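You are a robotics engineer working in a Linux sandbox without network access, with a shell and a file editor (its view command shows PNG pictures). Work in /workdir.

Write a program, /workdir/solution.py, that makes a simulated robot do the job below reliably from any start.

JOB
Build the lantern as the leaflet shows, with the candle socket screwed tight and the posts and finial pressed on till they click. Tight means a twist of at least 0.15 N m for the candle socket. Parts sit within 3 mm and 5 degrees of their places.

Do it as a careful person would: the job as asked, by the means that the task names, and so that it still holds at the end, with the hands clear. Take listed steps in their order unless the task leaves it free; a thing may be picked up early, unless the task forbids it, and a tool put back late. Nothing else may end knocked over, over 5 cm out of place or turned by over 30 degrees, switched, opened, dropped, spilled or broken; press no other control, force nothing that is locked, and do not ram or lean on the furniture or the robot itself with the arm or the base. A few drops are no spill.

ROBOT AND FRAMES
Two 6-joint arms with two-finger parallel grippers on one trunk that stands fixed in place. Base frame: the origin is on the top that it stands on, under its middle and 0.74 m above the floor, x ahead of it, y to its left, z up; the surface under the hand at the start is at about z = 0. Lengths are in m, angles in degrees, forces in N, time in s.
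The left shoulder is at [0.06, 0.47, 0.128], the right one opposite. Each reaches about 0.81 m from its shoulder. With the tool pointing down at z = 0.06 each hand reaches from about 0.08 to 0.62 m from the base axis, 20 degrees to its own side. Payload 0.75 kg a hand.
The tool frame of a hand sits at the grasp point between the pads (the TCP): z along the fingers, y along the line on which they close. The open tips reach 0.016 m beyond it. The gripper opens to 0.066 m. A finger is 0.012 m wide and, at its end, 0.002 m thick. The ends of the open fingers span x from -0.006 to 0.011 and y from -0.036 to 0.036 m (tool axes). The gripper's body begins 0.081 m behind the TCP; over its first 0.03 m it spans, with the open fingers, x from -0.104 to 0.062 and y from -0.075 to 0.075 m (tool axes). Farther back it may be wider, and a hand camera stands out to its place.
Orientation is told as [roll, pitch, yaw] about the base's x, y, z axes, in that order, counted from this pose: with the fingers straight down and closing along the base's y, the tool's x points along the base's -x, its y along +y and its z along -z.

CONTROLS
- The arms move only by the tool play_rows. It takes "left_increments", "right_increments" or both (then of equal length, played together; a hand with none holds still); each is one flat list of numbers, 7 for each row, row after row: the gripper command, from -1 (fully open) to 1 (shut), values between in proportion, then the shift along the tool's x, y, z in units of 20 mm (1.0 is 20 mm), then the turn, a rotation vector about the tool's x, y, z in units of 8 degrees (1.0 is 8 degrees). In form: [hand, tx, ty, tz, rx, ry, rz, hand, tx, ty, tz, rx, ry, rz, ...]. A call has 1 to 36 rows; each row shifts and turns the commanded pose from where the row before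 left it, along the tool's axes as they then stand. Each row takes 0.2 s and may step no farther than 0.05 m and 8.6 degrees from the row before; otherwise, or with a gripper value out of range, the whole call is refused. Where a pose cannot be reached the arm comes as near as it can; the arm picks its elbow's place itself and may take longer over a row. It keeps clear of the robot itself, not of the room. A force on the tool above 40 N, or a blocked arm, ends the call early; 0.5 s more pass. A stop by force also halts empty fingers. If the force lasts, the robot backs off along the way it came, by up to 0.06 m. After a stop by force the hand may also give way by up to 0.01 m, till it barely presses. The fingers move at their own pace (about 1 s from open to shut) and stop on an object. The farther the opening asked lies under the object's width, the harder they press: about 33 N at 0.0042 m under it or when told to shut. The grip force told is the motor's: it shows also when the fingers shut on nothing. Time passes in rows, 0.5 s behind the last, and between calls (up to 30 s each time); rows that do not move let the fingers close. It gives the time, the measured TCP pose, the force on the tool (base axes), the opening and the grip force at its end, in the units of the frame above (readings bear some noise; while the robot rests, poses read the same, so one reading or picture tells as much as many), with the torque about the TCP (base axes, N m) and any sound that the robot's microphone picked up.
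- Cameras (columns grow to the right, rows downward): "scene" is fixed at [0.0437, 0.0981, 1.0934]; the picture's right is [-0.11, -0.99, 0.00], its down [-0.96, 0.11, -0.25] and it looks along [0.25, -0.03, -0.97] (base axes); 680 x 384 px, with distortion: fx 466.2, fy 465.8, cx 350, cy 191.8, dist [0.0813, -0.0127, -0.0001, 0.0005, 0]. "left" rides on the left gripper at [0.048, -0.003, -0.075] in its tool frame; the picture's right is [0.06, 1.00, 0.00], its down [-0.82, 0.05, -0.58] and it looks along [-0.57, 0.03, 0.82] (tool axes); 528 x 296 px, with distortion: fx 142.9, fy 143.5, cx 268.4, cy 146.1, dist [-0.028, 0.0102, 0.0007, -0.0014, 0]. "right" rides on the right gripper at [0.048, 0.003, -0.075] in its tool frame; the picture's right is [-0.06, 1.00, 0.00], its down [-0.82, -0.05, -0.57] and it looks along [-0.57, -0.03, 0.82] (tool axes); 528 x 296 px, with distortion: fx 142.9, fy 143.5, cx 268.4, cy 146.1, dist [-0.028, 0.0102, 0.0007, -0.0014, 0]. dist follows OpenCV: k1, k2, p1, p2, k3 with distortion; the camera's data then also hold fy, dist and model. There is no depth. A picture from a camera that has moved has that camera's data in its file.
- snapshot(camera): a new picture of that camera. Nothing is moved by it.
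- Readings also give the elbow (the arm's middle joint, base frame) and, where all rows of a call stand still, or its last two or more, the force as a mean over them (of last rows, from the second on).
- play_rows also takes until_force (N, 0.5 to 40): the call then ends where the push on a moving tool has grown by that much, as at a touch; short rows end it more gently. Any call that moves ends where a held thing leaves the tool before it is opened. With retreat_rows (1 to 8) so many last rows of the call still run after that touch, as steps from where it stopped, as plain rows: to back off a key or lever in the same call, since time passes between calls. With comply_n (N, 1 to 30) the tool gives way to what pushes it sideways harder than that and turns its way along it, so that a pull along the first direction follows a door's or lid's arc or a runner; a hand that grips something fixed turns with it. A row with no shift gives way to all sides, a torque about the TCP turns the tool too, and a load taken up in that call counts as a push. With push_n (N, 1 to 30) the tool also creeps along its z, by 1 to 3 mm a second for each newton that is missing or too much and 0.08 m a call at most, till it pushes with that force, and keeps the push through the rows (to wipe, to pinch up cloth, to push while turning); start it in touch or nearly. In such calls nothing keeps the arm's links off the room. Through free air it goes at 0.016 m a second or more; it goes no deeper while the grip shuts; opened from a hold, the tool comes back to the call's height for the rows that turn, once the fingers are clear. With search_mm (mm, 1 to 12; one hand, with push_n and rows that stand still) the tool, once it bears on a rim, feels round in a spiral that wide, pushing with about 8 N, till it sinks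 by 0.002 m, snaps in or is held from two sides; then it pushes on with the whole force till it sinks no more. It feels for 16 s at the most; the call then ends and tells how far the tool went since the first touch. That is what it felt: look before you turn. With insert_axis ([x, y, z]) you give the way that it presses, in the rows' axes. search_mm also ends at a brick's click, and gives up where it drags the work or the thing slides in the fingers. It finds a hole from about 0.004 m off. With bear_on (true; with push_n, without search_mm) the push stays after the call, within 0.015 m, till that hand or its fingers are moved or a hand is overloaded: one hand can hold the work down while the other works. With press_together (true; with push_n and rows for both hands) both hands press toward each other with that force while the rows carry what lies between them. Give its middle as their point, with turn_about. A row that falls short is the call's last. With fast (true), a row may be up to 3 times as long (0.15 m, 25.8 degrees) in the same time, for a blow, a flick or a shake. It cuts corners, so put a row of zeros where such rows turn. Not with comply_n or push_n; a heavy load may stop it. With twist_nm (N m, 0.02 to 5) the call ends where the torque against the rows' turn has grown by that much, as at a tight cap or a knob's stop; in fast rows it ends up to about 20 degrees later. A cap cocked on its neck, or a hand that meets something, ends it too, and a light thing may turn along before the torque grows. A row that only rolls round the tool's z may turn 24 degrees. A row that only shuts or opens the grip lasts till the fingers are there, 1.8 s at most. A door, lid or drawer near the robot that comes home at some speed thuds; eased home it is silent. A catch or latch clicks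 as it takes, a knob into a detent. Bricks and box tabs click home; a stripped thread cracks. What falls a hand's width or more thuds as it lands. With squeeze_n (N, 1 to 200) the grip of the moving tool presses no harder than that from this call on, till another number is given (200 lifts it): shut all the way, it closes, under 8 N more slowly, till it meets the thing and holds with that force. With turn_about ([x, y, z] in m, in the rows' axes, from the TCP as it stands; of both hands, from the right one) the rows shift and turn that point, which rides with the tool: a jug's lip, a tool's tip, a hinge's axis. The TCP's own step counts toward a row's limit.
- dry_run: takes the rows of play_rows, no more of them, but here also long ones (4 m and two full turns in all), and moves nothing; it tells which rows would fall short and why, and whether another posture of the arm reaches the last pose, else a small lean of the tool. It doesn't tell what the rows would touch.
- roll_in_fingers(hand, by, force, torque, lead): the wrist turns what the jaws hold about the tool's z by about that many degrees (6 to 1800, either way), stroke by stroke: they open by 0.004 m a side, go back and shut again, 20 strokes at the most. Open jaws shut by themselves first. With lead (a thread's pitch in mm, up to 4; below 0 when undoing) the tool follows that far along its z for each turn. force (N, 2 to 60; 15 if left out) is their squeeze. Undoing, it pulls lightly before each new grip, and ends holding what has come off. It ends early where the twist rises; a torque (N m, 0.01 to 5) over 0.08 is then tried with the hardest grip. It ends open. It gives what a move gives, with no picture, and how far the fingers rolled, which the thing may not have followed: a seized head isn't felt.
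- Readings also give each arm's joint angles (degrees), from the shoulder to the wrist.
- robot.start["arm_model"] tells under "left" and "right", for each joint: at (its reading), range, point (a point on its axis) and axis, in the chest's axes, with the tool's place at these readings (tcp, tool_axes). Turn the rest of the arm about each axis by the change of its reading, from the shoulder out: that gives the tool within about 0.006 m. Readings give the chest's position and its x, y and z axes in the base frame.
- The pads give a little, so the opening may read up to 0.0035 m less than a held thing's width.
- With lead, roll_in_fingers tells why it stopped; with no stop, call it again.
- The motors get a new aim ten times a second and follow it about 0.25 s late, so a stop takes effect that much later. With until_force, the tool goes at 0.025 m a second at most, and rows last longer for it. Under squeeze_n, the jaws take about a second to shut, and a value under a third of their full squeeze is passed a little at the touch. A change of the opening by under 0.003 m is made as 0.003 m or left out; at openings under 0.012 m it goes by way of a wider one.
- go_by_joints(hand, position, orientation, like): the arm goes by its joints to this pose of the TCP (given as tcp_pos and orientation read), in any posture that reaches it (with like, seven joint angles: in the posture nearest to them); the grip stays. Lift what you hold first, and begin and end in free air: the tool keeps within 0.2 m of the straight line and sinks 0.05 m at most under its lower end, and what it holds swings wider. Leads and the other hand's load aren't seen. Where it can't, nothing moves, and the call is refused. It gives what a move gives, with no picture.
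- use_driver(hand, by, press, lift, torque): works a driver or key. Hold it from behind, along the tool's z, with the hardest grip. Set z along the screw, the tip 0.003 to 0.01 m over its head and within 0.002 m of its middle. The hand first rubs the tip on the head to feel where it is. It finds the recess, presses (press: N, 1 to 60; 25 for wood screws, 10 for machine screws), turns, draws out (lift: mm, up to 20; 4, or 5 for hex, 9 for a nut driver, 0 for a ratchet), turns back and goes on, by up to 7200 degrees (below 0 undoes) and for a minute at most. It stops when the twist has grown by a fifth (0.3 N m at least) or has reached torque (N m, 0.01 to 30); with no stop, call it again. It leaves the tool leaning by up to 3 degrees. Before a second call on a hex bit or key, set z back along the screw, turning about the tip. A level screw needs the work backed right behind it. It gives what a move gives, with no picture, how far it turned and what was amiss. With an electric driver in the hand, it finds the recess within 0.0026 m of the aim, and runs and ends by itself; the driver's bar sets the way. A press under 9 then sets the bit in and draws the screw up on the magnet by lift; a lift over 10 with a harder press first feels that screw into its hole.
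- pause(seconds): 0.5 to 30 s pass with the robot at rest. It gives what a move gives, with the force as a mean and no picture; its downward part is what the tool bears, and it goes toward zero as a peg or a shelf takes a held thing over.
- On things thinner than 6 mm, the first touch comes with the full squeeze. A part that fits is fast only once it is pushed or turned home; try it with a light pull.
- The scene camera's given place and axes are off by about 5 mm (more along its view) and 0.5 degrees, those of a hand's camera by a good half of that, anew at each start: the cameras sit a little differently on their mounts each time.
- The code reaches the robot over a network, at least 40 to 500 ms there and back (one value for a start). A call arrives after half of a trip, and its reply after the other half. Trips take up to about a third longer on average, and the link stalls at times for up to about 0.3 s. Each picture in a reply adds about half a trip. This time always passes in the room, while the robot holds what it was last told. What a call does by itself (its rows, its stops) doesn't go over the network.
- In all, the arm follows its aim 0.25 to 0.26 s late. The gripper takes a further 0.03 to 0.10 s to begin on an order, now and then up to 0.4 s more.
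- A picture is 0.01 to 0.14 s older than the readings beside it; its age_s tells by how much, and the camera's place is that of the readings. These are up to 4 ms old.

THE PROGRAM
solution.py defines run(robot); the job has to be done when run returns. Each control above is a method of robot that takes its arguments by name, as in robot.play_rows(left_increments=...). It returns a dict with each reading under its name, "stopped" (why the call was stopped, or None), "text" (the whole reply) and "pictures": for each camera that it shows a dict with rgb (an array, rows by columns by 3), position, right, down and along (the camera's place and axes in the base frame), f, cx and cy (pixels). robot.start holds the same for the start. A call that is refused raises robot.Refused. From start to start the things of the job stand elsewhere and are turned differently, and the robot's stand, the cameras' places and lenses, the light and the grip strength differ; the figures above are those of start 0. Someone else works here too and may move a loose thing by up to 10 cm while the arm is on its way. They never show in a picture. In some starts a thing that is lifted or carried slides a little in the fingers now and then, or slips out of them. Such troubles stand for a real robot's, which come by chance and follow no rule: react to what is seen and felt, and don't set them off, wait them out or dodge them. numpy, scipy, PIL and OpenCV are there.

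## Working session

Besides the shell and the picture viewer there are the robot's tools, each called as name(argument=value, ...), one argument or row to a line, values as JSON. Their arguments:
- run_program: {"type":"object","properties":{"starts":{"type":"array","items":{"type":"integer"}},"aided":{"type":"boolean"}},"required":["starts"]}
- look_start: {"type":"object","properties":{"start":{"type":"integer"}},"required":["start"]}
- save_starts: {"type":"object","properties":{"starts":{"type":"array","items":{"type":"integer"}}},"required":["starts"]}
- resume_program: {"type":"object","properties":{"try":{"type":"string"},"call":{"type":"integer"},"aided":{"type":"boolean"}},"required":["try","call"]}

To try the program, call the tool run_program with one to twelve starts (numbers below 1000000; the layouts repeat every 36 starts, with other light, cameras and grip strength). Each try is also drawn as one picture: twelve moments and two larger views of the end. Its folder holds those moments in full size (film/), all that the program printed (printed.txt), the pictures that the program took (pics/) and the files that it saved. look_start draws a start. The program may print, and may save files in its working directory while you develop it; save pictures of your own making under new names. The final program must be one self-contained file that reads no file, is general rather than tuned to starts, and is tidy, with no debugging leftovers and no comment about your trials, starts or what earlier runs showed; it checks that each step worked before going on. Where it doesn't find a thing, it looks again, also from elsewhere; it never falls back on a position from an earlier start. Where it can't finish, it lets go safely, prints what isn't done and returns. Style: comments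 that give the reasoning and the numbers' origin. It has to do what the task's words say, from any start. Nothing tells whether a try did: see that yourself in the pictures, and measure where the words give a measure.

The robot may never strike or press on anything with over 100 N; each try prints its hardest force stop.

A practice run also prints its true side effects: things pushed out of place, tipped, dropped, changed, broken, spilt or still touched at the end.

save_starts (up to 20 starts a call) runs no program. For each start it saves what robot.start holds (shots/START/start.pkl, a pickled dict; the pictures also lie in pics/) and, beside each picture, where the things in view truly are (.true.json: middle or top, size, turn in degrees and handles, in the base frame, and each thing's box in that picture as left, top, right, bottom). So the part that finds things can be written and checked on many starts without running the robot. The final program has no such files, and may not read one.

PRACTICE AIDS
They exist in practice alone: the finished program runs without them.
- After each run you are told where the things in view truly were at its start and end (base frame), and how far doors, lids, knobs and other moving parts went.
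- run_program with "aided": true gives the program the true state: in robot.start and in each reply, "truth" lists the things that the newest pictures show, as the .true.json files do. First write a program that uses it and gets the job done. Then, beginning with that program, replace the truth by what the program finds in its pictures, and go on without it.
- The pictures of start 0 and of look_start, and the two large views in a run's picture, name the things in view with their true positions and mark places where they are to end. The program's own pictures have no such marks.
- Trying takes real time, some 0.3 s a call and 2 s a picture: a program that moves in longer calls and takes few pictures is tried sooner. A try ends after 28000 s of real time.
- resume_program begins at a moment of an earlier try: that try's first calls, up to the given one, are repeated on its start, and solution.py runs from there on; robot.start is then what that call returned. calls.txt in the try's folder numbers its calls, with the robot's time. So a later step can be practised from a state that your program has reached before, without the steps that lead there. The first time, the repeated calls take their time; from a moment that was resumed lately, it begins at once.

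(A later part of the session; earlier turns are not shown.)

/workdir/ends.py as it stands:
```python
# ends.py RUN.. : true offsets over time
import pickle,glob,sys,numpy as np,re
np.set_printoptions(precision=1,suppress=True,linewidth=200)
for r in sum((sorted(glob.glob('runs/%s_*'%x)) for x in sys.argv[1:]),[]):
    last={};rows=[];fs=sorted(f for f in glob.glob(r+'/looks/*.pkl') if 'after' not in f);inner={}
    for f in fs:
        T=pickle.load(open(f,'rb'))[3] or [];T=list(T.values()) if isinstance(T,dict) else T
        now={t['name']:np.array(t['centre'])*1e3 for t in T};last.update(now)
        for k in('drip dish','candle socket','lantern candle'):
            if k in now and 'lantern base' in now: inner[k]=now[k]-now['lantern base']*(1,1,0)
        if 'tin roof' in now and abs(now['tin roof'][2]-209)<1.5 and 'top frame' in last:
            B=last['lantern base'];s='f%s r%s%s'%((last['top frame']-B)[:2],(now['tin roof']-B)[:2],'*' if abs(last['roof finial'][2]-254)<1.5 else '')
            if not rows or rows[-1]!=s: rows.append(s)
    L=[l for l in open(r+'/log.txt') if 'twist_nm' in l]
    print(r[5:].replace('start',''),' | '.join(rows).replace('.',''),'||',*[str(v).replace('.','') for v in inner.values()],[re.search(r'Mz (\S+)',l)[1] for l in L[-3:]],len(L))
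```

run_program(
  starts=[1001,1002,1003,1004,93,99,102,103,104,105,106,107],
  aided=true,
)

```text
start 1001: the program ran to its end; ended at 235 s after 79 calls; force stops 0; side effects: none; picture: runs/026_start1001/film.png
truly, at the start (base frame, m): lantern base middle [0.343, 0.08, 0.026], turned 9.0 degrees; drip dish middle [0.214, 0.23, 0.006], turned 66.0 degrees; lantern candle middle [0.173, 0.084, 0.031], turned 159.0 degrees; blue pane middle [0.175, -0.116, 0.072], turned -98.0 degrees; yellow pane middle [0.264, -0.128, 0.072], turned -98.0 degrees; red pane middle [0.22, -0.122, 0.072], turned -98.0 degrees; green pane middle [0.128, -0.109, 0.072], turned -98.0 degrees; top frame middle [0.46, -0.337, 0.007], turned -9.0 degrees; tin roof middle [0.202, -0.289, 0.04], turned -153.0 degrees; candle socket middle [0.07, 0.171, 0.015], turned 8.0 degrees; grooved post middle [0.349, 0.394, 0.088], turned -82.0 degrees; grooved post middle [0.357, 0.338, 0.088], turned -82.0 degrees; grooved post middle [0.365, 0.283, 0.088], turned -82.0 degrees; grooved post middle [0.373, 0.227, 0.088], turned -82.0 degrees; roof finial middle [0.091, 0.304, 0.013], turned 107.0 degrees; pane holder middle [0.196, -0.119, 0.017], turned -98.0 degrees
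truly, at the end (base frame, m): lantern base middle [0.343, 0.08, 0.026], turned 9.0 degrees; drip dish middle [0.343, 0.079, 0.042], turned 82.0 degrees; lantern candle middle [0.173, 0.084, 0.031], turned 159.0 degrees; blue pane middle [0.175, -0.116, 0.072], turned -98.0 degrees; yellow pane middle [0.264, -0.128, 0.072], turned -98.0 degrees; red pane middle [0.22, -0.122, 0.072], turned -98.0 degrees; green pane middle [0.128, -0.109, 0.072], turned -98.0 degrees; top frame middle [0.46, -0.337, 0.007], turned -9.0 degrees; tin roof middle [0.202, -0.289, 0.04], turned -153.0 degrees; candle socket middle [0.323, 0.144, 0.05], turned 83.0 degrees; grooved post middle [0.349, 0.394, 0.088], turned -82.0 degrees; grooved post middle [0.357, 0.338, 0.088], turned -82.0 degrees; grooved post middle [0.365, 0.283, 0.088], turned -82.0 degrees; grooved post middle [0.373, 0.227, 0.088], turned -82.0 degrees; roof finial middle [0.091, 0.304, 0.013], turned 107.0 degrees; post holder middle [0.361, 0.31, 0.012], turned -82.0 degrees
GAVE UP the socket, screwed tight

start 1002: the program ran to its end; ended at 472 s after 212 calls; force stops 0; side effects: none; picture: runs/026_start1002/film.png
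truly, at the start (base frame, m): lantern base middle [0.184, 0.064, 0.026], turned 91.0 degrees; drip dish middle [0.342, 0.42, 0.006], turned 151.0 degrees; lantern candle middle [0.215, 0.375, 0.031], turned -129.0 degrees; blue pane middle [0.236, -0.09, 0.072], turned -95.0 degrees; yellow pane middle [0.325, -0.098, 0.072], turned -95.0 degrees; red pane middle [0.281, -0.094, 0.072], turned -95.0 degrees; green pane middle [0.188, -0.086, 0.072], turned -95.0 degrees; top frame middle [0.372, -0.274, 0.007], turned -155.0 degrees; tin roof middle [0.132, -0.247, 0.04], turned -56.0 degrees; candle socket middle [0.132, 0.204, 0.015], turned 147.0 degrees; grooved post middle [0.343, 0.314, 0.088], turned -82.0 degrees; grooved post middle [0.351, 0.258, 0.088], turned -82.0 degrees; grooved post middle [0.359, 0.203, 0.088], turned -82.0 degrees; grooved post middle [0.367, 0.148, 0.088], turned -82.0 degrees; roof finial middle [0.248, 0.436, 0.013], turned -101.0 degrees; pane holder middle [0.257, -0.092, 0.017], turned -95.0 degrees
truly, at the end (base frame, m): lantern base middle [0.183, 0.066, 0.026], turned 91.0 degrees; drip dish middle [0.184, 0.065, 0.042], turned 168.0 degrees; lantern candle middle [0.184, 0.066, 0.087], turned -147.0 degrees; blue pane middle [0.236, -0.09, 0.072], turned -95.0 degrees; yellow pane middle [0.325, -0.098, 0.072], turned -95.0 degrees; red pane middle [0.281, -0.094, 0.072], turned -95.0 degrees; green pane middle [0.188, -0.086, 0.072], turned -95.0 degrees; top frame middle [0.372, -0.274, 0.007], turned -155.0 degrees; tin roof middle [0.132, -0.247, 0.04], turned -56.0 degrees; candle socket middle [0.183, 0.066, 0.057], turned 122.0 degrees; grooved post middle [0.343, 0.314, 0.088], turned -82.0 degrees;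 grooved post middle [0.351, 0.259, 0.088], turned -82.0 degrees; grooved post middle [0.359, 0.203, 0.088], turned -82.0 degrees; grooved post middle [0.378, 0.044, 0.012], turned -101.0 degrees; roof finial middle [0.243, 0.436, 0.013], turned -164.0 degrees; tack tin middle [0.64, -0.45, 0.146], turned -90.0 degrees
GAVE UP the first post

start 1003: the program ran to its end; ended at 489 s after 221 calls; force stops 0; side effects: none; picture: runs/026_start1003/film.png
truly, at the start (base frame, m): lantern base middle [0.2, 0.098, 0.026], turned 85.0 degrees; drip dish middle [0.354, 0.057, 0.006], turned -110.0 degrees; lantern candle middle [0.057, 0.162, 0.031], turned 16.0 degrees; blue pane middle [0.155, -0.084, 0.072], turned -86.0 degrees; yellow pane middle [0.244, -0.078, 0.072], turned -86.0 degrees; red pane middle [0.2, -0.081, 0.072], turned -86.0 degrees; green pane middle [0.107, -0.088, 0.072], turned -86.0 degrees; top frame middle [0.375, -0.226, 0.007], turned 176.0 degrees; tin roof middle [0.048, -0.248, 0.04], turned 146.0 degrees; candle socket middle [0.423, 0.132, 0.015], turned 167.0 degrees; grooved post middle [0.331, 0.439, 0.088], turned -83.0 degrees; grooved post middle [0.338, 0.384, 0.088], turned -83.0 degrees; grooved post middle [0.345, 0.328, 0.088], turned -83.0 degrees; grooved post middle [0.352, 0.273, 0.088], turned -83.0 degrees; roof finial middle [0.24, 0.556, 0.013], turned 30.0 degrees; pane holder middle [0.176, -0.083, 0.017], turned -86.0 degrees
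truly, at the end (base frame, m): lantern base middle [0.2, 0.099, 0.026], turned 85.0 degrees; drip dish middle [0.2, 0.099, 0.042], turned -110.0 degrees; lantern candle middle [0.208, 0.263, 0.01], turned 87.0 degrees; blue pane middle [0.155, -0.084, 0.072], turned -86.0 degrees; yellow pane middle [0.244, -0.078, 0.072], turned -86.0 degrees; red pane middle [0.2, -0.081, 0.072], turned -86.0 degrees; green pane middle [0.107, -0.088, 0.072], turned -86.0 degrees; top frame middle [0.375, -0.226, 0.007], turned 176.0 degrees; tin roof middle [0.048, -0.248, 0.04], turned 146.0 degrees; candle socket middle [0.2, 0.099, 0.057], turned 34.0 degrees; grooved post middle [0.331, 0.439, 0.088], turned -83.0 degrees; grooved post middle [0.338, 0.384, 0.088], turned -83.0 degrees; grooved post middle [0.345, 0.328, 0.088], turned -83.0 degrees; grooved post middle [0.352, 0.273, 0.088], turned -83.0 degrees; roof finial middle [0.24, 0.556, 0.013], turned 30.0 degrees; glue tin middle [0.59, 0.58, 0.159], turned -90.0 degrees
GAVE UP the candle

start 1004: the program ran to its end; ended at 1131 s after 531 calls; force stops 0; side effects: none; picture: runs/026_start1004/film.png
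truly, at the start (base frame, m): lantern base middle [0.312, 0.063, 0.026], turned -4.0 degrees; drip dish middle [0.192, 0.208, 0.006], turned 79.0 degrees; lantern candle middle [0.116, 0.329, 0.031], turned 143.0 degrees; blue pane middle [0.332, -0.119, 0.072], turned -78.0 degrees; yellow pane middle [0.42, -0.101, 0.072], turned -78.0 degrees; red pane middle [0.376, -0.11, 0.072], turned -78.0 degrees; green pane middle [0.285, -0.129, 0.072], turned -78.0 degrees; top frame middle [0.384, -0.288, 0.007], turned 14.0 degrees; tin roof middle [0.091, -0.275, 0.04], turned -26.0 degrees; candle socket middle [0.146, 0.032, 0.015], turned 42.0 degrees; grooved post middle [0.296, 0.347, 0.088], turned -53.0 degrees; grooved post middle [0.33, 0.302, 0.088], turned -53.0 degrees; grooved post middle [0.364, 0.258, 0.088], turned -53.0 degrees; grooved post middle [0.397, 0.213, 0.088], turned -53.0 degrees; roof finial middle [0.272, 0.498, 0.013], turned -123.0 degrees; pane holder middle [0.353, -0.115, 0.017], turned -78.0 degrees
truly, at the end (base frame, m): lantern base middle [0.311, 0.065, 0.026], turned -5.0 degrees; yellow pane middle [0.307, 0.01, 0.1], turned -5.0 degrees; red pane middle [0.255, 0.071, 0.1], turned -95.0 degrees; top frame middle [0.311, 0.064, 0.173], turned -5.0 degrees; tin roof middle [0.312, 0.064, 0.209], turned -95.0 degrees; grooved post middle [0.26, 0.125, 0.1], turned -95.0 degrees; grooved post middle [0.251, 0.015, 0.1], turned -94.0 degrees; grooved post middle [0.361, 0.006, 0.1], turned -94.0 degrees; roof finial middle [0.312, 0.064, 0.254], turned 133.0 degrees; glue tin middle [0.64, 0.53, 0.159], turned -90.0 degrees; tack tin middle [0.64, -0.45, 0.146], turned -90.0 degrees; post holder middle [0.345, 0.281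, 0.012], turned -53.0 degrees

start 93: the program ran to its end; ended at 1127 s after 542 calls; force stops 0; side effects: none; picture: runs/026_start93/film.png
truly, at the start (base frame, m): lantern base middle [0.195, 0.055, 0.026], turned -95.0 degrees; drip dish middle [0.132, 0.355, 0.006], turned -16.0 degrees; lantern candle middle [0.205, 0.489, 0.031], turned -119.0 degrees; blue pane middle [0.229, -0.138, 0.072], turned -68.0 degrees; yellow pane middle [0.312, -0.104, 0.072], turned -68.0 degrees; red pane middle [0.27, -0.121, 0.072], turned -68.0 degrees; green pane middle [0.184, -0.157, 0.072], turned -68.0 degrees; top frame middle [0.453, -0.268, 0.007], turned 176.0 degrees; tin roof middle [0.178, -0.302, 0.04], turned -104.0 degrees; candle socket middle [0.062, 0.199, 0.015], turned -154.0 degrees; grooved post middle [0.327, 0.4, 0.088], turned -56.0 degrees; grooved post middle [0.359, 0.353, 0.088], turned -56.0 degrees; grooved post middle [0.391, 0.307, 0.088], turned -56.0 degrees; grooved post middle [0.422, 0.261, 0.088], turned -56.0 degrees; roof finial middle [0.175, 0.19, 0.013], turned 43.0 degrees; post holder middle [0.375, 0.33, 0.012], turned -56.0 degrees
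truly, at the end (base frame, m): lantern base middle [0.194, 0.056, 0.026], turned -96.0 degrees; yellow pane middle [0.187, 0.001, 0.1], turned -6.0 degrees; red pane middle [0.139, 0.063, 0.1], turned -96.0 degrees; top frame middle [0.194, 0.056, 0.173], turned -96.0 degrees; tin roof middle [0.194, 0.056, 0.209], turned -96.0 degrees; grooved post middle [0.145, 0.117, 0.1], turned -95.0 degrees; grooved post middle [0.133, 0.007, 0.1], turned -96.0 degrees; grooved post middle [0.243, -0.004, 0.1], turned -95.0 degrees; roof finial middle [0.194, 0.056, 0.254], turned 157.0 degrees; tack tin middle [0.64, -0.45, 0.146], turned -90.0 degrees; post holder middle [0.374, 0.331, 0.012], turned -56.0 degrees; pane holder middle [0.247, -0.131, 0.017], turned -68.0 degrees

start 99: the program ran to its end; ended at 1199 s after 559 calls; force stops 0; side effects: none; picture: runs/026_start99/film.png
truly, at the start (base frame, m): lantern base middle [0.26, 0.067, 0.026], turned -19.0 degrees; drip dish middle [0.12, 0.345, 0.006], turned -6.0 degrees; lantern candle middle [0.109, 0.087, 0.031], turned 104.0 degrees; blue pane middle [0.283, -0.112, 0.072], turned -94.0 degrees; yellow pane middle [0.373, -0.119, 0.072], turned -94.0 degrees; red pane middle [0.328, -0.116, 0.072], turned -94.0 degrees; green pane middle [0.235, -0.109, 0.072], turned -94.0 degrees; top frame middle [0.446, -0.329, 0.007], turned -164.0 degrees; tin roof middle [0.087, -0.261, 0.04], turned 164.0 degrees; candle socket middle [0.485, 0.253, 0.015], turned -7.0 degrees; grooved post middle [0.33, 0.458, 0.088], turned -97.0 degrees; grooved post middle [0.323, 0.402, 0.088], turned -97.0 degrees; grooved post middle [0.317, 0.346, 0.088], turned -97.0 degrees; grooved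 post middle [0.311, 0.291, 0.088], turned -97.0 degrees; roof finial middle [0.406, 0.264, 0.013], turned 132.0 degrees; pane holder middle [0.304, -0.114, 0.017], turned -94.0 degrees
truly, at the end (base frame, m): lantern base middle [0.258, 0.067, 0.026], turned -19.0 degrees; yellow pane middle [0.242, 0.015, 0.1], turned -19.0 degrees; red pane middle [0.207, 0.084, 0.1], turned -109.0 degrees; top frame middle [0.259, 0.068, 0.173], turned 161.0 degrees; tin roof middle [0.26, 0.067, 0.209], turned 71.0 degrees; grooved post middle [0.293, -0.002, 0.1], turned -109.0 degrees; grooved post middle [0.188, 0.033, 0.1], turned 162.0 degrees; grooved post middle [0.224, 0.137, 0.1], turned -109.0 degrees; roof finial middle [0.26, 0.067, 0.254], turned 94.0 degrees; post holder middle [0.319, 0.375, 0.012], turned -97.0 degrees; tack tin middle [0.64, -0.45, 0.146], turned -90.0 degrees; glue tin middle [0.64, 0.53, 0.159], turned -90.0 degrees; beeswax tin middle [0.64, 0.66, 0.139], turned -90.0 degrees

start 102: the program ran to its end; ended at 1269 s after 545 calls; force stops 0; side effects: none; picture: runs/026_start102/film.png
truly, at the start (base frame, m): lantern base middle [0.184, 0.064, 0.026], turned 91.0 degrees; drip dish middle [0.342, 0.42, 0.006], turned 151.0 degrees; lantern candle middle [0.215, 0.375, 0.031], turned -129.0 degrees; blue pane middle [0.236, -0.09, 0.072], turned -95.0 degrees; yellow pane middle [0.325, -0.098, 0.072], turned -95.0 degrees; red pane middle [0.281, -0.094, 0.072], turned -95.0 degrees; green pane middle [0.188, -0.086, 0.072], turned -95.0 degrees; top frame middle [0.372, -0.274, 0.007], turned -155.0 degrees; tin roof middle [0.132, -0.247, 0.04], turned -56.0 degrees; candle socket middle [0.132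, 0.204, 0.015], turned 147.0 degrees; grooved post middle [0.343, 0.314, 0.088], turned -82.0 degrees; grooved post middle [0.351, 0.258, 0.088], turned -82.0 degrees; grooved post middle [0.359, 0.203, 0.088], turned -82.0 degrees; grooved post middle [0.367, 0.148, 0.088], turned -82.0 degrees; roof finial middle [0.248, 0.436, 0.013], turned -101.0 degrees; pane holder middle [0.257, -0.092, 0.017], turned -95.0 degrees
truly, at the end (base frame, m): lantern base middle [0.184, 0.064, 0.026], turned 91.0 degrees; yellow pane middle [0.185, 0.009, 0.1], turned 1.0 degrees; red pane middle [0.13, 0.064, 0.1], turned -89.0 degrees; top frame middle [0.184, 0.064, 0.173], turned 2.0 degrees; tin roof middle [0.185, 0.063, 0.209], turned -88.0 degrees; grooved post middle [0.128, 0.118, 0.1], turned -89.0 degrees; grooved post middle [0.13, 0.008, 0.1], turned -89.0 degrees; grooved post middle [0.24, 0.01, 0.1], turned -89.0 degrees; roof finial middle [0.185, 0.063, 0.254], turned 86.0 degrees; glue tin middle [0.64, 0.53, 0.159], turned -90.0 degrees; tack tin middle [0.64, -0.45, 0.146], turned -90.0 degrees; beeswax tin middle [0.64, 0.66, 0.139], turned -90.0 degrees

start 103: the program ran to its end; ended at 1002 s after 493 calls; force stops 0; side effects: none; picture: runs/026_start103/film.png
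truly, at the start (base frame, m): lantern base middle [0.2, 0.098, 0.026], turned 85.0 degrees; drip dish middle [0.354, 0.057, 0.006], turned -110.0 degrees; lantern candle middle [0.057, 0.162, 0.031], turned 16.0 degrees; blue pane middle [0.155, -0.084, 0.072], turned -86.0 degrees; yellow pane middle [0.244, -0.078, 0.072], turned -86.0 degrees; red pane middle [0.2, -0.081, 0.072], turned -86.0 degrees; green pane middle [0.107, -0.088, 0.072], turned -86.0 degrees; top frame middle [0.375, -0.226, 0.007], turned 176.0 degrees; tin roof middle [0.048, -0.248, 0.04], turned 146.0 degrees; candle socket middle [0.423, 0.132, 0.015], turned 167.0 degrees; grooved post middle [0.331, 0.439, 0.088], turned -83.0 degrees; grooved post middle [0.338, 0.384, 0.088], turned -83.0 degrees; grooved post middle [0.345, 0.328, 0.088], turned -83.0 degrees; grooved post middle [0.352, 0.273, 0.088], turned -83.0 degrees; roof finial middle [0.24, 0.556, 0.013], turned 30.0 degrees; pane holder middle [0.176, -0.083, 0.017], turned -86.0 degrees
truly, at the end (base frame, m): lantern base middle [0.2, 0.099, 0.026], turned 85.0 degrees; yellow pane middle [0.195, 0.043, 0.1], turned -5.0 degrees; red pane middle [0.144, 0.103, 0.1], turned -95.0 degrees; green pane middle [0.205, 0.154, 0.1], turned -5.0 degrees; top frame middle [0.2, 0.099, 0.173], turned -95.0 degrees; tin roof middle [0.2, 0.098, 0.209], turned -95.0 degrees; grooved post middle [0.25, 0.039, 0.1], turned 176.0 degrees; grooved post middle [0.259, 0.149, 0.1], turned 175.0 degrees; grooved post middle [0.15, 0.158, 0.1], turned 175.0 degrees; grooved post middle [0.14, 0.049, 0.1], turned 175.0 degrees; roof finial middle [0.2, 0.098, 0.254], turned 175.0 degrees; glue tin middle [0.59, 0.58, 0.159], turned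 -90.0 degrees; tack tin middle [0.59, -0.4, 0.146], turned -90.0 degrees; post holder middle [0.339, 0.356, 0.012], turned -83.0 degrees; beeswax tin middle [0.59, 0.71, 0.139], turned -90.0 degrees

start 104: the program ran to its end; ended at 1077 s after 478 calls; force stops 0; side effects: none; picture: runs/026_start104/film.png
truly, at the start (base frame, m): lantern base middle [0.312, 0.063, 0.026], turned -4.0 degrees; drip dish middle [0.192, 0.208, 0.006], turned 79.0 degrees; lantern candle middle [0.116, 0.329, 0.031], turned 143.0 degrees; blue pane middle [0.332, -0.119, 0.072], turned -78.0 degrees; yellow pane middle [0.42, -0.101, 0.072], turned -78.0 degrees; red pane middle [0.376, -0.11, 0.072], turned -78.0 degrees; green pane middle [0.285, -0.129, 0.072], turned -78.0 degrees; top frame middle [0.384, -0.288, 0.007], turned 14.0 degrees; tin roof middle [0.091, -0.275, 0.04], turned -26.0 degrees; candle socket middle [0.146, 0.032, 0.015], turned 42.0 degrees; grooved post middle [0.296, 0.347, 0.088], turned -53.0 degrees; grooved post middle [0.33, 0.302, 0.088], turned -53.0 degrees; grooved post middle [0.364, 0.258, 0.088], turned -53.0 degrees; grooved post middle [0.397, 0.213, 0.088], turned -53.0 degrees; roof finial middle [0.272, 0.498, 0.013], turned -123.0 degrees; pane holder middle [0.353, -0.115, 0.017], turned -78.0 degrees
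truly, at the end (base frame, m): lantern base middle [0.313, 0.064, 0.026], turned -5.0 degrees; yellow pane middle [0.309, 0.008, 0.1], turned -5.0 degrees; red pane middle [0.259, 0.07, 0.1], turned -95.0 degrees; top frame middle [0.314, 0.063, 0.173], turned 85.0 degrees; tin roof middle [0.314, 0.063, 0.209], turned -95.0 degrees; grooved post middle [0.263, 0.124, 0.1], turned -95.0 degrees; grooved post middle [0.253, 0.015, 0.1], turned -95.0 degrees; grooved post middle [0.362, 0.004, 0.1], turned -95.0 degrees; roof finial middle [0.314, 0.063, 0.254], turned 114.0 degrees; glue tin middle [0.64, 0.53, 0.159], turned -90.0 degrees; tack tin middle [0.64, -0.45, 0.146], turned -90.0 degrees; beeswax tin middle [0.64, 0.66, 0.139], turned -90.0 degrees

start 105: the program ran to its end; ended at 1008 s after 497 calls; force stops 0; side effects: none; picture: runs/026_start105/film.png
truly, at the start (base frame, m): lantern base middle [0.177, 0.065, 0.026], turned 88.0 degrees; drip dish middle [0.125, 0.266, 0.006], turned -95.0 degrees; lantern candle middle [0.388, 0.253, 0.031], turned 175.0 degrees; blue pane middle [0.187, -0.111, 0.072], turned -102.0 degrees; yellow pane middle [0.275, -0.13, 0.072], turned -102.0 degrees; red pane middle [0.231, -0.121, 0.072], turned -102.0 degrees; green pane middle [0.141, -0.101, 0.072], turned -102.0 degrees; top frame middle [0.381, -0.299, 0.007], turned -160.0 degrees; tin roof middle [0.131, -0.284, 0.04], turned 100.0 degrees; candle socket middle [0.381, 0.169, 0.015], turned -17.0 degrees; grooved post middle [0.282, 0.392, 0.088], turned -89.0 degrees; grooved post middle [0.283, 0.336, 0.088], turned -89.0 degrees; grooved post middle [0.284, 0.28, 0.088], turned -89.0 degrees; grooved post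 middle [0.285, 0.224, 0.088], turned -89.0 degrees; roof finial middle [0.193, 0.241, 0.013], turned 102.0 degrees; pane holder middle [0.208, -0.116, 0.017], turned -102.0 degrees
truly, at the end (base frame, m): lantern base middle [0.176, 0.066, 0.026], turned 87.0 degrees; yellow pane middle [0.173, 0.011, 0.1], turned -3.0 degrees; red pane middle [0.122, 0.07, 0.1], turned -93.0 degrees; top frame middle [0.177, 0.067, 0.173], turned 177.0 degrees; tin roof middle [0.177, 0.066, 0.209], turned -3.0 degrees; grooved post middle [0.228, 0.008, 0.1], turned 177.0 degrees; grooved post middle [0.118, 0.014, 0.1], turned 177.0 degrees; grooved post middle [0.124, 0.124, 0.1], turned -92.0 degrees; roof finial middle [0.177, 0.066, 0.254], turned -171.0 degrees; glue tin middle [0.59, 0.53, 0.159], turned -90.0 degrees; tack tin middle [0.59, -0.45, 0.146], turned -90.0 degrees; beeswax tin middle [0.59, 0.66, 0.139], turned -90.0 degrees

start 106: the program ran to its end; ended at 1033 s after 496 calls; force stops 0; side effects: none; picture: runs/026_start106/film.png
truly, at the start (base frame, m): lantern base middle [0.234, 0.182, 0.026], turned -89.0 degrees; drip dish middle [0.416, 0.185, 0.006], turned -51.0 degrees; lantern candle middle [0.092, 0.117, 0.031], turned -113.0 degrees; blue pane middle [0.215, -0.025, 0.072], turned -125.0 degrees; yellow pane middle [0.289, -0.077, 0.072], turned -125.0 degrees; red pane middle [0.252, -0.051, 0.072], turned -125.0 degrees; green pane middle [0.176, 0.003, 0.072], turned -125.0 degrees; top frame middle [0.407, -0.297, 0.007], turned -5.0 degrees; tin roof middle [0.21, -0.275, 0.04], turned -76.0 degrees; candle socket middle [0.392, 0.266, 0.015], turned -71.0 degrees; grooved post middle [0.271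, 0.551, 0.088], turned -70.0 degrees; grooved post middle [0.291, 0.498, 0.088], turned -70.0 degrees; grooved post middle [0.31, 0.446, 0.088], turned -70.0 degrees; grooved post middle [0.33, 0.393, 0.088], turned -70.0 degrees; roof finial middle [0.417, 0.369, 0.013], turned 109.0 degrees; pane holder middle [0.233, -0.037, 0.017], turned -125.0 degrees
truly, at the end (base frame, m): lantern base middle [0.232, 0.183, 0.026], turned -89.0 degrees; red pane middle [0.178, 0.181, 0.1], turned -89.0 degrees; top frame middle [0.233, 0.183, 0.173], turned 1.0 degrees; tin roof middle [0.232, 0.182, 0.209], turned -179.0 degrees; grooved post middle [0.176, 0.237, 0.1], turned -179.0 degrees; grooved post middle [0.178, 0.127, 0.1], turned -179.0 degrees; roof finial middle [0.232, 0.182, 0.254], turned 143.0 degrees; post holder middle [0.3, 0.472, 0.012], turned -69.0 degrees; glue tin middle [0.64, 0.63, 0.159], turned -90.0 degrees; tack tin middle [0.64, -0.35, 0.146], turned -90.0 degrees

start 107: the program ran to its end; ended at 962 s after 445 calls; force stops 0; side effects: none; picture: runs/026_start107/film.png
truly, at the start (base frame, m): lantern base middle [0.345, 0.065, 0.026], turned 8.0 degrees; drip dish middle [0.177, 0.2, 0.006], turned 0.0 degrees; lantern candle middle [0.073, 0.211, 0.031], turned 102.0 degrees; blue pane middle [0.283, -0.11, 0.072], turned -88.0 degrees; yellow pane middle [0.373, -0.107, 0.072], turned -88.0 degrees; red pane middle [0.328, -0.109, 0.072], turned -88.0 degrees; green pane middle [0.235, -0.112, 0.072], turned -88.0 degrees; top frame middle [0.43, -0.351, 0.007], turned -31.0 degrees; tin roof middle [0.133, -0.298, 0.04], turned -103.0 degrees; candle socket middle [0.146, 0.118, 0.015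], turned -133.0 degrees; grooved post middle [0.416, 0.376, 0.088], turned -112.0 degrees; grooved post middle [0.395, 0.325, 0.088], turned -112.0 degrees; grooved post middle [0.374, 0.273, 0.088], turned -112.0 degrees; grooved post middle [0.353, 0.221, 0.088], turned -112.0 degrees; roof finial middle [0.154, 0.319, 0.013], turned -42.0 degrees; pane holder middle [0.304, -0.11, 0.017], turned -88.0 degrees
truly, at the end (base frame, m): lantern base middle [0.344, 0.066, 0.026], turned 8.0 degrees; yellow pane middle [0.352, 0.012, 0.1], turned -172.0 degrees; red pane middle [0.289, 0.057, 0.1], turned -82.0 degrees; green pane middle [0.338, 0.119, 0.1], turned 8.0 degrees; top frame middle [0.344, 0.065, 0.173], turned 98.0 degrees; tin roof middle [0.344, 0.065, 0.209], turned -173.0 degrees; grooved post middle [0.298, 0.004, 0.1], turned -171.0 degrees; grooved post middle [0.406, 0.019, 0.1], turned -172.0 degrees; grooved post middle [0.391, 0.128, 0.1], turned -171.0 degrees; grooved post middle [0.282, 0.112, 0.1], turned -172.0 degrees; roof finial middle [0.344, 0.065, 0.254], turned -176.0 degrees; tack tin middle [0.64, -0.45, 0.146], turned -90.0 degrees
```

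```bash
cd /workdir; cat nt.sh; ./nt.sh 026 2>&1 | cut -c1-220 | head -150
```

```text
#!/bin/bash
# nt.sh RUN : compact notes
for d in runs/$1_*; do echo "--- $d"; grep -v "k1   search" $d/notes.txt | sed -E 's/^t([0-9]+) #([0-9]+) k([0-9]+) +/\1 #\2 k\3 /; s/ cpu [0-9]+//; s/== ([0-9]+) .*/=\1/' | awk '/ =[0-9]+$/{printf "%s(t%s) ",$4,$1; e=1; next} {if(e)print ""; e=0; print substr($0,1,170)} END{print ""}'; done
--- runs/026_start1001
12 #3 k0 snapshot keys ['stopped', 'text', 'taken', 'truth', 'pictures'] None 
=0(t108) =1(t147) 
174 #57 k21 INJECT socket base
181 #60 k21 TROUBLE a move was cut short: the held thing left the tool (injected) 
197 #67 k25 TROUBLE no grip takes the socket to its place regrip
197 #69 k27 TROUBLE no grip takes the socket to its place 
197 #71 k29 TROUBLE no grip takes the socket to its place regrip
197 #73 k31 TROUBLE no grip takes the socket to its place 
197 #75 k33 TROUBLE no grip takes the socket to its place regrip
197 #77 k35 GAVE UP the socket, screwed tight

--- runs/026_start1002
10 #3 k0 snapshot keys ['stopped', 'text', 'taken', 'truth', 'pictures'] None 
=0(t101) 
115 #38 k16 INJECT dish table
124 #41 k16 TROUBLE a move was cut short: the held thing left the tool (injected) 
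=1(t157) 
173 #72 k29 #72 t173 l r4  F[ 2 -1  0] w0.0 row 4 (left hand): held thing left tool 
173 #72 k29 TROUBLE a move was cut short: stopped in row 4 (left hand): the held thing left the tool; the commanded pose is now the measured one 
205 #86 k34 INJECT socket table
210 #89 k34 TROUBLE a move was cut short: the held thing left the tool (injected) regrip
=2(t365) =3(t412) 
428 #188 k64 #188 t428 l r11  F[-2  5 -3] w0.0 row 6 (left hand): held thing left tool 
428 #188 k64 TROUBLE a move was cut short: stopped in row 6 (left hand): the held thing left the tool; the commanded pose is now the measured one 
451 #197 k68 search post 1 scene k68 0.2918467690233582 m0.41 err 5 3s
459 #200 k70 TROUBLE no grip takes the post 1 to its place regrip
459 #202 k72 TROUBLE no grip takes the post 1 to its place 
459 #204 k74 TROUBLE no grip takes the post 1 to its place regrip
459 #206 k76 TROUBLE no grip takes the post 1 to its place 
459 #208 k78 TROUBLE no grip takes the post 1 to its place regrip
459 #210 k80 GAVE UP the first post

--- runs/026_start1003
11 #3 k0 snapshot keys ['stopped', 'text', 'taken', 'truth', 'pictures'] None 
=0(t117) 
135 #41 k17 TROUBLE the dish has slid in the fingers 
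135 #43 k19 SET dish on None lean -4
149 #50 k20 short 11.7
150 #51 k20 NOT IN dish
158 #56 k21 short 29.2
161 #58 k21 TROUBLE the dish can no longer be placed with that grip regrip
177 #67 k25 TROUBLE the dish is not between the fingers, which shut to 24 mm 
200 #85 k32 TROUBLE the dish has slid in the fingers regrip
200 #86 k33 SET dish on None lean -2
212 #92 k34 short 6.2
244 #112 k40 short 5.7
=1(t248) 
268 #125 k45 SET socket on None lean 9
=2(t419) 
435 #195 k62 INJECT candle base
441 #198 k62 TROUBLE a move was cut short: the held thing left the tool (injected) 
460 #206 k66 search candle scene k66 0.44621717431251584 m0.69 err 13 1s
467 #209 k68 TROUBLE no grip takes the candle to its place regrip
467 #211 k70 TROUBLE no grip takes the candle to its place 
467 #213 k72 TROUBLE no grip takes the candle to its place regrip
467 #215 k74 TROUBLE no grip takes the candle to its place 
467 #217 k76 TROUBLE no grip takes the candle to its place regrip
467 #219 k78 GAVE UP the candle

--- runs/026_start1004
10 #3 k0 snapshot keys ['stopped', 'text', 'taken', 'truth', 'pictures'] None 
=0(t135) 
152 #42 k17 INJECT dish rise
158 #44 k17 TROUBLE a move was cut short: the held thing left the tool (injected) 
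=1(t200) 
222 #81 k30 INJECT socket base
230 #84 k30 TROUBLE a move was cut short: the held thing left the tool (injected) 
244 #92 k34 search socket scene k34 0.40950078700474846 m0.48 err 6 1s
286 #108 k41 SLID socket [5.2 -0.2 -0.4]mm [0.3 15.6 0.3]d
=2(t401) =3(t444) =4(t490) =5(t546) =6(t600) =7(t654) 
675 #303 k96 INJECT green pane rise
678 #305 k96 TROUBLE a move was cut short: the held thing left the tool (injected) 
=8(t806) =9(t933) =10(t983) 
1008 #464 k158 INJECT roof table
1014 #467 k158 TROUBLE a move was cut short: the held thing left the tool (injected) 
1016 #469 k159 search roof scene k159 0.5713359519392902 m0.57 err 2 1s
=11(t1062) 
1118 #526 k184 CENTRE [ 0.2 -0.5] E[-0.8 0.5 -0.4] moved [ 0.3 -0.6  0.6] 0
=12(t1123) 
--- runs/026_start102
12 #3 k0 snapshot keys ['stopped', 'text', 'taken', 'truth', 'pictures'] None 
=0(t111) =1(t162) =2(t316) 
351 #120 k38 SLID candle [0.4 0.0 -2.0]mm [0.1 0.2 5.8]d
=3(t388) =4(t450) 
520 #204 k63 short 16.7
522 #205 k63 NOT IN post 2
528 #210 k65 SLID post 2 [1.2 -0.1 -2.7]mm [-0.0 9.6 0.0]d
=5(t563) =6(t627) =7(t682) 
732 #303 k93 SLID green pane [2.1 0.5 5.0]mm [0.8 3.9 -1.1]d
753 #314 k97 short 16.7
755 #315 k97 NOT IN green pane
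=8(t854) =9(t1002) =10(t1070) 
1142 #483 k159 short 11.1
1144 #484 k159 NOT IN roof
=11(t1172) 
1219 #518 k172 SLID finial [0.7 -0.4 -4.8]mm [-7.3 1.0 1.2]d
1255 #540 k180 CENTRE [ 1.9 -0.7] E[0.3 0.3 -0.5] moved [ 0.  -0.4  1.2] 4
=12(t1259) 
--- runs/026_start103
10 #3 k0 snapshot keys ['stopped', 'text', 'taken', 'truth', 'pictures'] None 
=0(t120) 
142 #44 k17 TROUBLE the dish has slid in the fingers 
142 #46 k19 SET dish on None lean -4
154 #52 k20 short 7.7
157 #54 k20 TROUBLE the dish can no longer be placed with that grip regrip
=1(t191) 
213 #90 k32 SET socket on None lean 9
=2(t358) =3(t403) =4(t469) =5(t516) =6(t564) =7(t621) =8(t713) =9(t811) =10(t865) =11(t925) 
984 #487 k169 CENTRE [-0.6  1.3] E[-0.8 1.8 0.1] moved [ 0.8 -1.4  0.9] 1
=12(t987) 
--- runs/026_start104
10 #3 k0 snapshot keys ['stopped', 'text', 'taken', 'truth', 'pictures'] None 
=0(t123) =1(t156) 
180 #57 k24 SET socket on None lean 0
197 #67 k27 TROUBLE the socket is not where it was 
=2(t344) =3(t393) =4(t448) =5(t515) =6(t570) =7(t627) =8(t750) =9(t885) =10(t954) =11(t1001) 
1064 #473 k171 CENTRE [ 1.8 -2.1] E[0.7 -1.0 -0.1] moved [-1.2  1.   0.3] 3
=12(t1067) 
--- runs/026_start105
9 #3 k0 snapshot keys ['stopped', 'text', 'taken', 'truth', 'pictures'] None 
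=0(t98) =1(t135) 
155 #59 k22 SET socket on None lean 0
209 #88 k31 short 11.6
210 #89 k31 NOT IN socket
214 #92 k33 SLID socket [-2.2 -0.8 -3.5]mm [0.9 -12.9 -0.4]d
=2(t326) =3(t371) 
421 #183 k61 short 16.8
423 #184 k61 NOT IN post 4
424 #187 k63 SLID post 4 [-0.2 -0.1 1.0]mm [-4.7 -1.2 -0.2]d
=4(t446) =5(t510) =6(t563) =7(t605) =8(t709) =9(t824) =10(t878) =11(t931) 
990 #491 k174 CENTRE [2.4 1.8] E[0.4 1.7 -1.9] moved [-0.8 -2.   1.7] 2
=12(t993) 
--- runs/026_start106
12 #3 k0 snapshot keys ['stopped', 'text', 'taken', 'truth', 'pictures'] None 
=0(t92) =1(t120) =2(t261) 
288 #113 k36 SLID candle [0.3 -0.8 0.2]mm [0.4 0.2 4.3]d
=3(t303) =4(t352) =5(t421) 
467 #209 k69 NOT IN post 2
468 #212 k71 SLID post 2 [-0.2 1.0 -0.1]mm [-6.1 -1.0 0.0]d
=6(t495) =7(t555) =8(t665) 
782 #373 k128 TROUBLE the yellow pane is not where it was 
=9(t792) 
850 #403 k141 TROUBLE the base is not where it was 
=10(t918) =11(t961) 
1021 #491 k176 CENTRE [ 1.9 -0.4] E[1.7 0.7 -0.5] moved [-2.2 -0.2  0.3] 1
=12(t1025) 
--- runs/026_start107
11 #3 k0 snapshot keys ['stopped', 'text', 'taken', 'truth', 'pictures'] None 
=0(t118) =1(t147) =2(t292) 
```

```bash
cd /workdir; python3 ends.py 026 2>&1 | cut -c1-200 | tail -30
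```

```text
026_1001  || [ 0 -1 42] [-20  64  50] [-170    4   31] [] 0
026_1002  || [ 1 -1 42] [ 0  0 57] [ 1  0 87] ['0.05', '-0.45', '-0.42'] 6
026_1003  || [ 0  0 42] [ 0  0 57] [  8 164  10] ['0.15', '-0.21', '-0.24'] 6
026_1004 f[-1  0] r[0 0] | f[ 0 -1] r[ 1 -1] | f[ 0 -1] r[ 1 -1]* || [ 0 -1 42] [ 0  0 57] [-1  1 87] ['0.17', '-0.36', '-0.33'] 6
026_102 f[1 1] r[1 2] | f[1 1] r[2 0] | f[1 0] r[ 2 -1]* | f[0 0] r[ 1 -1]* || [ 0  1 42] [ 0  0 57] [ 0  1 87] ['0.10', '-0.34', '-0.29'] 6
026_103 f[-1  0] r[-1  1] | f[-1  0] r[0 0]* | f[0 0] r[ 0 -1]* || [ 0  0 42] [ 0  0 57] [ 0 -1 87] ['0.08', '-0.35', '-0.33'] 6
026_104 f[ 0 -1] r[ 1 -1] | f[ 0 -1] r[ 1 -2] | f[ 1 -1] r[ 1 -2]* | f[ 1 -1] r[ 1 -2] | f[ 1 -1] r[ 2 -2]* | f[ 1 -1] r[ 1 -1]* || [ 0  0 42] [ 0  0 57] [ 0  0 87] ['0.12', '-0.25', '-0.25'] 6
026_105 f[1 1] r[2 2] | f[1 1] r[2 2]* | f[1 1] r[1 0]* || [ 0  0 42] [ 0  0 57] [ 0  1 87] ['0.15', '-0.37', '-0.33'] 6
026_106 f[1 1] r[2 1] | f[1 1] r[2 2] | f[1 1] r[2 0]* | f[1 0] r[ 0 -1]* || [ 0  0 42] [ 0  0 57] [ 0  0 87] ['0.17', '-0.29', '-0.22'] 6
026_107 f[ 0 -1] r[ 0 -1] | f[ 0 -1] r[ 0 -1]* || [ 1  0 42] [ 0  0 57] [ 0  0 87] ['0.15', '-0.37', '-0.31'] 6
026_93 f[0 1] r[-1  1] | f[0 1] r[-1  1]* | f[0 0] r[ 0 -1]* | f[0 0] r[0 0]* || [ 0  0 42] [ 0  0 57] [ 0  0 87] ['0.12', '-0.34', '-0.27'] 6
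026_99 f[1 2] r[1 3] | f[1 1] r[1 2] | f[1 1] r[2 0] | f[1 0] r[ 2 -1]* | f[1 1] r[2 0]* || [ 0  0 42] [ 0  0 57] [ 0  1 87] ['0.12', '-0.41', '-0.33'] 6
```

```bash
cd /workdir; cat src/50_plan.py; ./nt.sh 026 2>&1 | cut -c1-220 | tail -42
```

```text
# ---------------------------------------------------------------------------------- choosing grips

Plan = collections.namedtuple("Plan", "cost hand grip goal")
# grips: (cost, tool pose on the part); width: of the part between the pads; opening: of the fingers
# round it; squeeze in N; lift: what frees it from where it stands; stroke: its way into its place;
# others: handlings that only serve to get it out of a tight spot.
Handling = collections.namedtuple("Handling", "grips width opening squeeze lift stroke others")
ALL_ROUND = np.arange(24) * 15 * DEG
SQUARE = np.arange(4) * 90 * DEG
STANDOFF = 50 * MM      # how far over a grip the free travel ends: the fingers then clear every part
HOVER = 25 * MM         # and how far over the start of a stroke


def pinches(point, depth, headings, leans, cost=0.0, middle=2.5):
    """Grips with the fingertips so many mm past a point. The fingers' middle lies 2.5 mm along the tool's x."""
    return [(cost, pose(np.array(point) * MM, tool_axes(towards, lean * DEG)) @ pose(np.array([-middle, 0, depth - 16]) * MM))
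            for towards in headings for lean in leans]


def pane_grips():
    """On the top border, best in its middle, where the pane hangs straight."""
    return sum((pinches((along, 0, 119), 11, SQUARE[::2], range(-40, 71, 10), abs(along) / 40)
                for along in (0, 14, -14, 26, -26)), [])


def frame_grips():
    """Across a bar, as deep as the table allows."""
    grips = []
    for side, along, lean in itertools.product(SQUARE, (0, 18, -18), range(-35, 56, 10)):
        low = 2.2 + 5 * np.cos(lean * DEG) + 5 * abs(np.sin(lean * DEG))
        grips += [(cost, pose(axes=turn(2, side)) @ grip)
                  for cost, grip in pinches((along, 56, low), 5, SQUARE[::2], [lean], abs(along) / 30)]
    return grips


def handling(grips, width, spare, squeeze, lift, stroke, *others):
    return Handling(grips, width * MM, min((width + 2 * spare) * MM, OPEN), squeeze, lift * MM, stroke * MM, others)


def by_the_ends(length):
    """For a lying part: this turns the hand by a right angle against a grip on its sides."""
    grips = [(1.0, pose(np.array([0, 0, length / 2]) * MM, turn(0, 90 * DEG)) @ grip)
             for _, grip in pinches((0, 0, 0), 6, SQUARE[::2], range(-60, 61, 10))]
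    return handling([(cost, pose(axes=turn(2, side)) @ grip) for cost, grip in grips for side in SQUARE[1::2]],
                    length, 7, 15, 25, 0)


# Grips that lean by 45 degrees or so on a lying part lean as much the other way once it stands.
# Thin tin and wax get a light squeeze.
DISH = handling(pinches((0, 0, 11), 8.3, ALL_ROUND, (0, 12, -12, 24)), 53.5, 7, 6, 25, 17)
SOCKET = handling(pinches((0, 0, 29), 8, ALL_ROUND, range(-135, 136, 9)), 28.5, 7, 200, 30, 12, by_the_ends(38.5))
# Screwing turns the hand round its own axis, which has to be the socket's.
SCREWING = handling(pinches((0, 0, 30), 9, ALL_ROUND, [0], middle=0), 28.5, 7, 200, 0, 0)
CANDLE = handling(pinches((0, 0, 44), 11, ALL_ROUND, range(-90, 91, 10)), 20, 8, 15, 25, 20)
POST = handling(pinches((0, 0, 114), 14, SQUARE, range(-90, 91, 10)), 23, 6, 200, 30, 15)
PANE = handling(pane_grips(), 4, 7, 200, 40, 131)
FRAME = handling(frame_grips(), 32, 7, 200, 25, 12)
ROOF = handling(pinches((0, 0, 60), 8, ALL_ROUND, range(-30, 61, 10)), 32, 7, 200, 25, 13)
FINIAL = handling(pinches((0, 0, 19.4), 8, ALL_ROUND, range(-90, 91, 6)), 28, 7, 200, 30, 12, by_the_ends(34))


def turned(frame, headings, cost=0.0):
    """Places that differ by a turn about the upright."""
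    return [(cost, pose(frame[:3, 3], turn(2, towards) @ frame[:3, :3])) for towards in headings]


def strain(room, tools, heights, passing=()):
    """A cost for each tool pose, also raised by some heights: 0 where the joints and the gaps are
    roomy, growing as either gets tight, infinite where it cannot be done. Some more heights may be
    passed on the way in, and count only for their gaps."""
    _, first, back = np.unique(tools.reshape(-1, 16).round(4) + 0.0, axis=0, return_index=True, return_inverse=True)
    distinct = tools.reshape(-1, 4, 4)[first]
    joints = np.array([room.world.joints_for(room.hand, raised(distinct, height)) for height in heights])
    spare = joint_room(joints).min(axis=0)
    # The fingers must close about level, and the wrist must not have to swing over on the way up.
    spare[(np.abs(distinct[:, 2, 1]) > 0.4) | (np.abs(joints[-1] - joints[0]).max(axis=1) > 70 * DEG)] = -1
    spare[room.world.bars(room.hand, joints).any(axis=0)] = -1
    gap = np.where(spare > -2 * DEG, 0.05, -1.0)
    for rows in [*joints, *(room.world.joints_for(room.hand, raised(distinct, height)) for height in passing)]:
        some = np.flatnonzero(gap > -2 * MM)
        if len(some):
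            gap[some] = np.minimum(gap[some], room.clearance(rows[some]))
    cost = (np.maximum(1 - spare / (10 * DEG), 0) * 1.5 + np.maximum(-spare / DEG, 0) * 2
            + np.maximum(1 - gap / (15 * MM), 0) + np.maximum(1 - gap / (5 * MM), 0) * 4 + np.maximum(-gap / MM, 0) * 3
            + np.square(joints[0][:, [3, 5]] / (170 * DEG)).sum(axis=1) * 0.4)
    # A stretched arm is sluggish and turns each move's noise into a wide swing of elbow and wrist.
    cost += np.maximum((75 * DEG - joints[:, :, 2].min(axis=0)) / (25 * DEG), 0) ** 2
    return np.where(gap > -2 * MM, cost, np.inf)[back.ravel()].reshape(tools.shape[:-2])


def slant(tools):
    """Upright fingers see and press best. Leaning ones do better with the camera under them, and
    they lean sideways only where nothing else will do."""
    lean = np.arccos(np.clip(-tools[..., 2, 2], -1, 1)) / (40 * DEG)
    return lean**2 * np.where(tools[..., 2, 0] > 0, 0.75, 0.5) + 8 * np.abs(tools[..., 2, 1])


def taking(world, hand, how, frames):
    """The cost of each grip on a part at each of some poses."""
    costs, grips = (np.array(column) for column in zip(*how.grips))
    tools = np.array(frames)[:, None] @ grips
    room = Room(world, hand, world.scene(()), arm_balls(how.opening, settled=True))
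    return costs + slant(tools) + strain(room, tools, STANDOFF * np.array([0, 0.2, 0.5, 1]), [1.6 * STANDOFF])


def placing(world, hand, part, how, grips, goals):
    """The cost of each (cost, pose) goal with each grip."""
    costs, frames = (np.array(column) for column in zip(*goals))
    tools = frames[:, None] @ grips
    room = Room(world, hand, world.scene((), [part]), arm_balls(how.opening, settled=True))
    return costs[:, None] + slant(tools) + strain(room, tools, (0, how.stroke, max(how.stroke + HOVER, STANDOFF)))


def choose(world, part, how, goals, starts=None):
    """The hand, the grip and the goal's number that take a part to one of its goals with the least
    strain: one plan for each pose that it might start from, or for the one that it has."""
    starts = [world.pose(part)] if starts is None else starts
    plans = [Plan(np.inf, None, None, None)] * len(starts)
    for hand in HANDS:
        first = taking(world, hand, how, starts)
        usable = np.flatnonzero(np.isfinite(first).any(axis=0))
        if len(usable):
            grips = np.array([how.grips[index][1] for index in usable])
            second = placing(world, hand, part, how, grips, goals)
            for start, costs in enumerate(first[:, usable] + second.min(axis=0)):
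                best = costs.argmin()
                if costs[best] < plans[start].cost:
                    plans[start] = Plan(costs[best], hand, grips[best], second[:, best].argmin())
    return plans


def free_spots(world, part, count=8):
    """Spots of bare table, spread out, on which a part can be set down for a change of grip."""
    spots = grid(np.array([(0.1, -0.3), (0.46, 0.42)]), 0.02)
    gaps = gaps_to(world.scene((), [part]), spots + 0.01 * UP, 0.2)
    merit = np.minimum(gaps - part.shape.radius, 0.06) - 0.1 * np.linalg.norm(spots - (0.27, 0.05, 0), axis=1)
    merit[gaps < part.shape.radius + 0.015] = -np.inf
    chosen = []
    while len(chosen) < count and np.isfinite(merit.max()):
        chosen.append(spots[merit.argmax()])
        merit[np.linalg.norm(spots - chosen[-1], axis=1) < 0.07] = -np.inf
    return chosen


def viewpoints(world, hand, point, ranges, rises):
    """Tool poses all round a point whose camera has it just past the fingertips, with their headings."""
    tools, headings = [], []
    for towards, distance, rise in itertools.product(ALL_ROUND, ranges, rises):
        axes = tool_axes(towards, (68 - rise) * DEG)
        sight = turn(2, towards) @ turn(1, rise * DEG)[:, 0]
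        tools.append(pose(point - distance * sight - axes @ world.seat[hand][:3, 3], axes))
        headings.append(towards)
    return np.array(tools), np.array(headings)


def lookout(world, hand, marks, busy=(), across=None, ranges=(0.2, 0.25, 0.3), rises=(12, 25, 40)):
    """A pose from which a hand sees some points well, clear of the other arm where it is and at
    some poses to come; if a heading is given, it looks across that. Returns a cost and the pose."""
    other = OTHER[hand]
    worker = [world.arm(other, world.joints_for(other, tool)) for tool in busy]
    room = Room(world, hand, world.scene([other] if busy else []) + sum(worker, []), arm_balls(OPEN))
    middle = marks.mean(axis=0)
    tools, headings = viewpoints(world, hand, middle, ranges, rises)
    joints = world.joints_for(hand, tools)
    cost = strain(room, tools, [0]) + np.linalg.norm(tools[:, :3, 3] - middle, axis=1) * 6
    cost += np.minimum(np.abs(joints - world.joints[hand]).sum(axis=1) / (120 * DEG), 0.6)
    if across is not None:
        cost += np.cos(headings - across) ** 2 * 1.5
    screens = world.scene([other] if busy else [])
    best = np.inf, None
    for index in np.argsort(cost)[:40]:
        if cost[index] >= best[0]:
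            break
        eye = (tools[index] @ world.seat[hand])[:3, 3]
        total = cost[index] + 4 * (hidden(screens, eye, marks, 0.03) + max(1 - room.clearance(joints[index])[0] / 0.03, 0))
        if total < best[0]:
            best = total, tools[index]
    return best


# Where each part belongs, in the frame of what carries it.
DISH_PLACE = pose((0, 0, BASE_TOP))
SOCKET_START = pose((0, 0, BASE_TOP + 5 * MM))      # on the start of the thread
SOCKET_PLACE = pose((0, 0, BASE_TOP + 2 * MM))      # three turns of 1 mm farther down, on the dish
CANDLE_PLACE = pose((0, 0, 19 * MM))
POST_PLACES = [pose((POST_OFFSET * x, POST_OFFSET * y, BASE_TOP)) for x, y in CORNERS]
PANE_PLACES = [pose(axes=turn(2, side)) @ pose((POST_OFFSET, 0, BASE_TOP), turn(2, 90 * DEG)) for side in SQUARE]
FRAME_PLACE = pose((0, 0, BASE_TOP + 130 * MM))
ROOF_PLACE = pose((0, 0, 2.7 * MM))        # its lip is 10 mm high, the frame 12.8 mm
FINIAL_PLACE = pose((0, 0, 67.5 * MM))
# The leaflet's order of the panes, and their order round the lantern, anticlockwise from above.
PANES = ("green", "blue", "red", "yellow")
PANES_ROUND = ("red", "yellow", "blue", "green")
=9(t793) =10(t850) =11(t890) 
926 #425 k157 SLID finial [1.1 0.1 0.8]mm [2.6 1.2 -3.9]d
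941 #439 k165 CENTRE [ 0.1 -0.9] E[0.1 -0.3 0.2] moved [0.5 0.3 1. ] 0
=12(t945) 
--- runs/026_start93
10 #3 k0 snapshot keys ['stopped', 'text', 'taken', 'truth', 'pictures'] None 
=0(t145) 
174 #51 k21 SLID dish [0.2 -0.1 -1.5]mm [3.1 2.6 -0.0]d
=1(t185) 
236 #86 k33 short 12.5
238 #87 k33 NOT IN socket
=2(t362) =3(t415) 
457 #192 k61 short 16.0
459 #193 k61 NOT IN post 1
461 #196 k63 SLID post 1 [-0.1 -0.0 -0.8]mm [-0.7 5.1 0.2]d
=4(t483) =5(t550) =6(t600) =7(t652) 
752 #354 k109 SLID blue pane [7.6 -0.0 8.1]mm [-0.3 -1.9 -0.3]d
=8(t781) 
850 #407 k128 search holder scene k128 0.3315341368912756 m0.49 err 5 1s
=9(t924) =10(t986) =11(t1040) 
1105 #535 k174 CENTRE [ 0.  -1.3] E[-0.1 -0.8 -2.4] moved [0.3 0.6 1.7] 2
=12(t1109) 
--- runs/026_start99
8 #3 k0 snapshot keys ['stopped', 'text', 'taken', 'truth', 'pictures'] None 
=0(t124) =1(t165) 
192 #68 k23 #68 t192 l r4  F[ 3 -1  0] w0.0 row 4 (left hand): held thing left tool 
192 #68 k23 TROUBLE a move was cut short: stopped in row 4 (left hand): the held thing left the tool; the commanded pose is now the measured one 
245 #95 k33 short 12.8
247 #96 k33 NOT IN socket
248 #99 k35 SLID socket [0.9 0.1 -2.5]mm [0.2 -4.3 0.7]d
269 #112 k39 short 12.6
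271 #113 k39 NOT IN socket
=2(t394) =3(t442) =4(t506) =5(t560) =6(t630) =7(t693) 
739 #331 k99 SLID green pane [-1.4 0.0 6.1]mm [-0.1 1.1 -0.3]d
=8(t813) =9(t967) 
1006 #461 k146 SLID frame [-0.2 1.4 6.0]mm [0.2 -1.7 -0.4]d
=10(t1039) 
1060 #489 k157 #489 t1060 r r4  F[-2  0  0] w0.0 row 4 (right hand): held thing left tool 
1060 #489 k157 TROUBLE a move was cut short: stopped in row 4 (right hand): the held thing left the tool; the commanded pose is now the measured one 
=11(t1119) 
1185 #554 k183 CENTRE [ 0.7 -0.3] E[-0.9 0.4 -0.2] moved [ 0.1 -1.  -0.1] 0
=12(t1190) 
```

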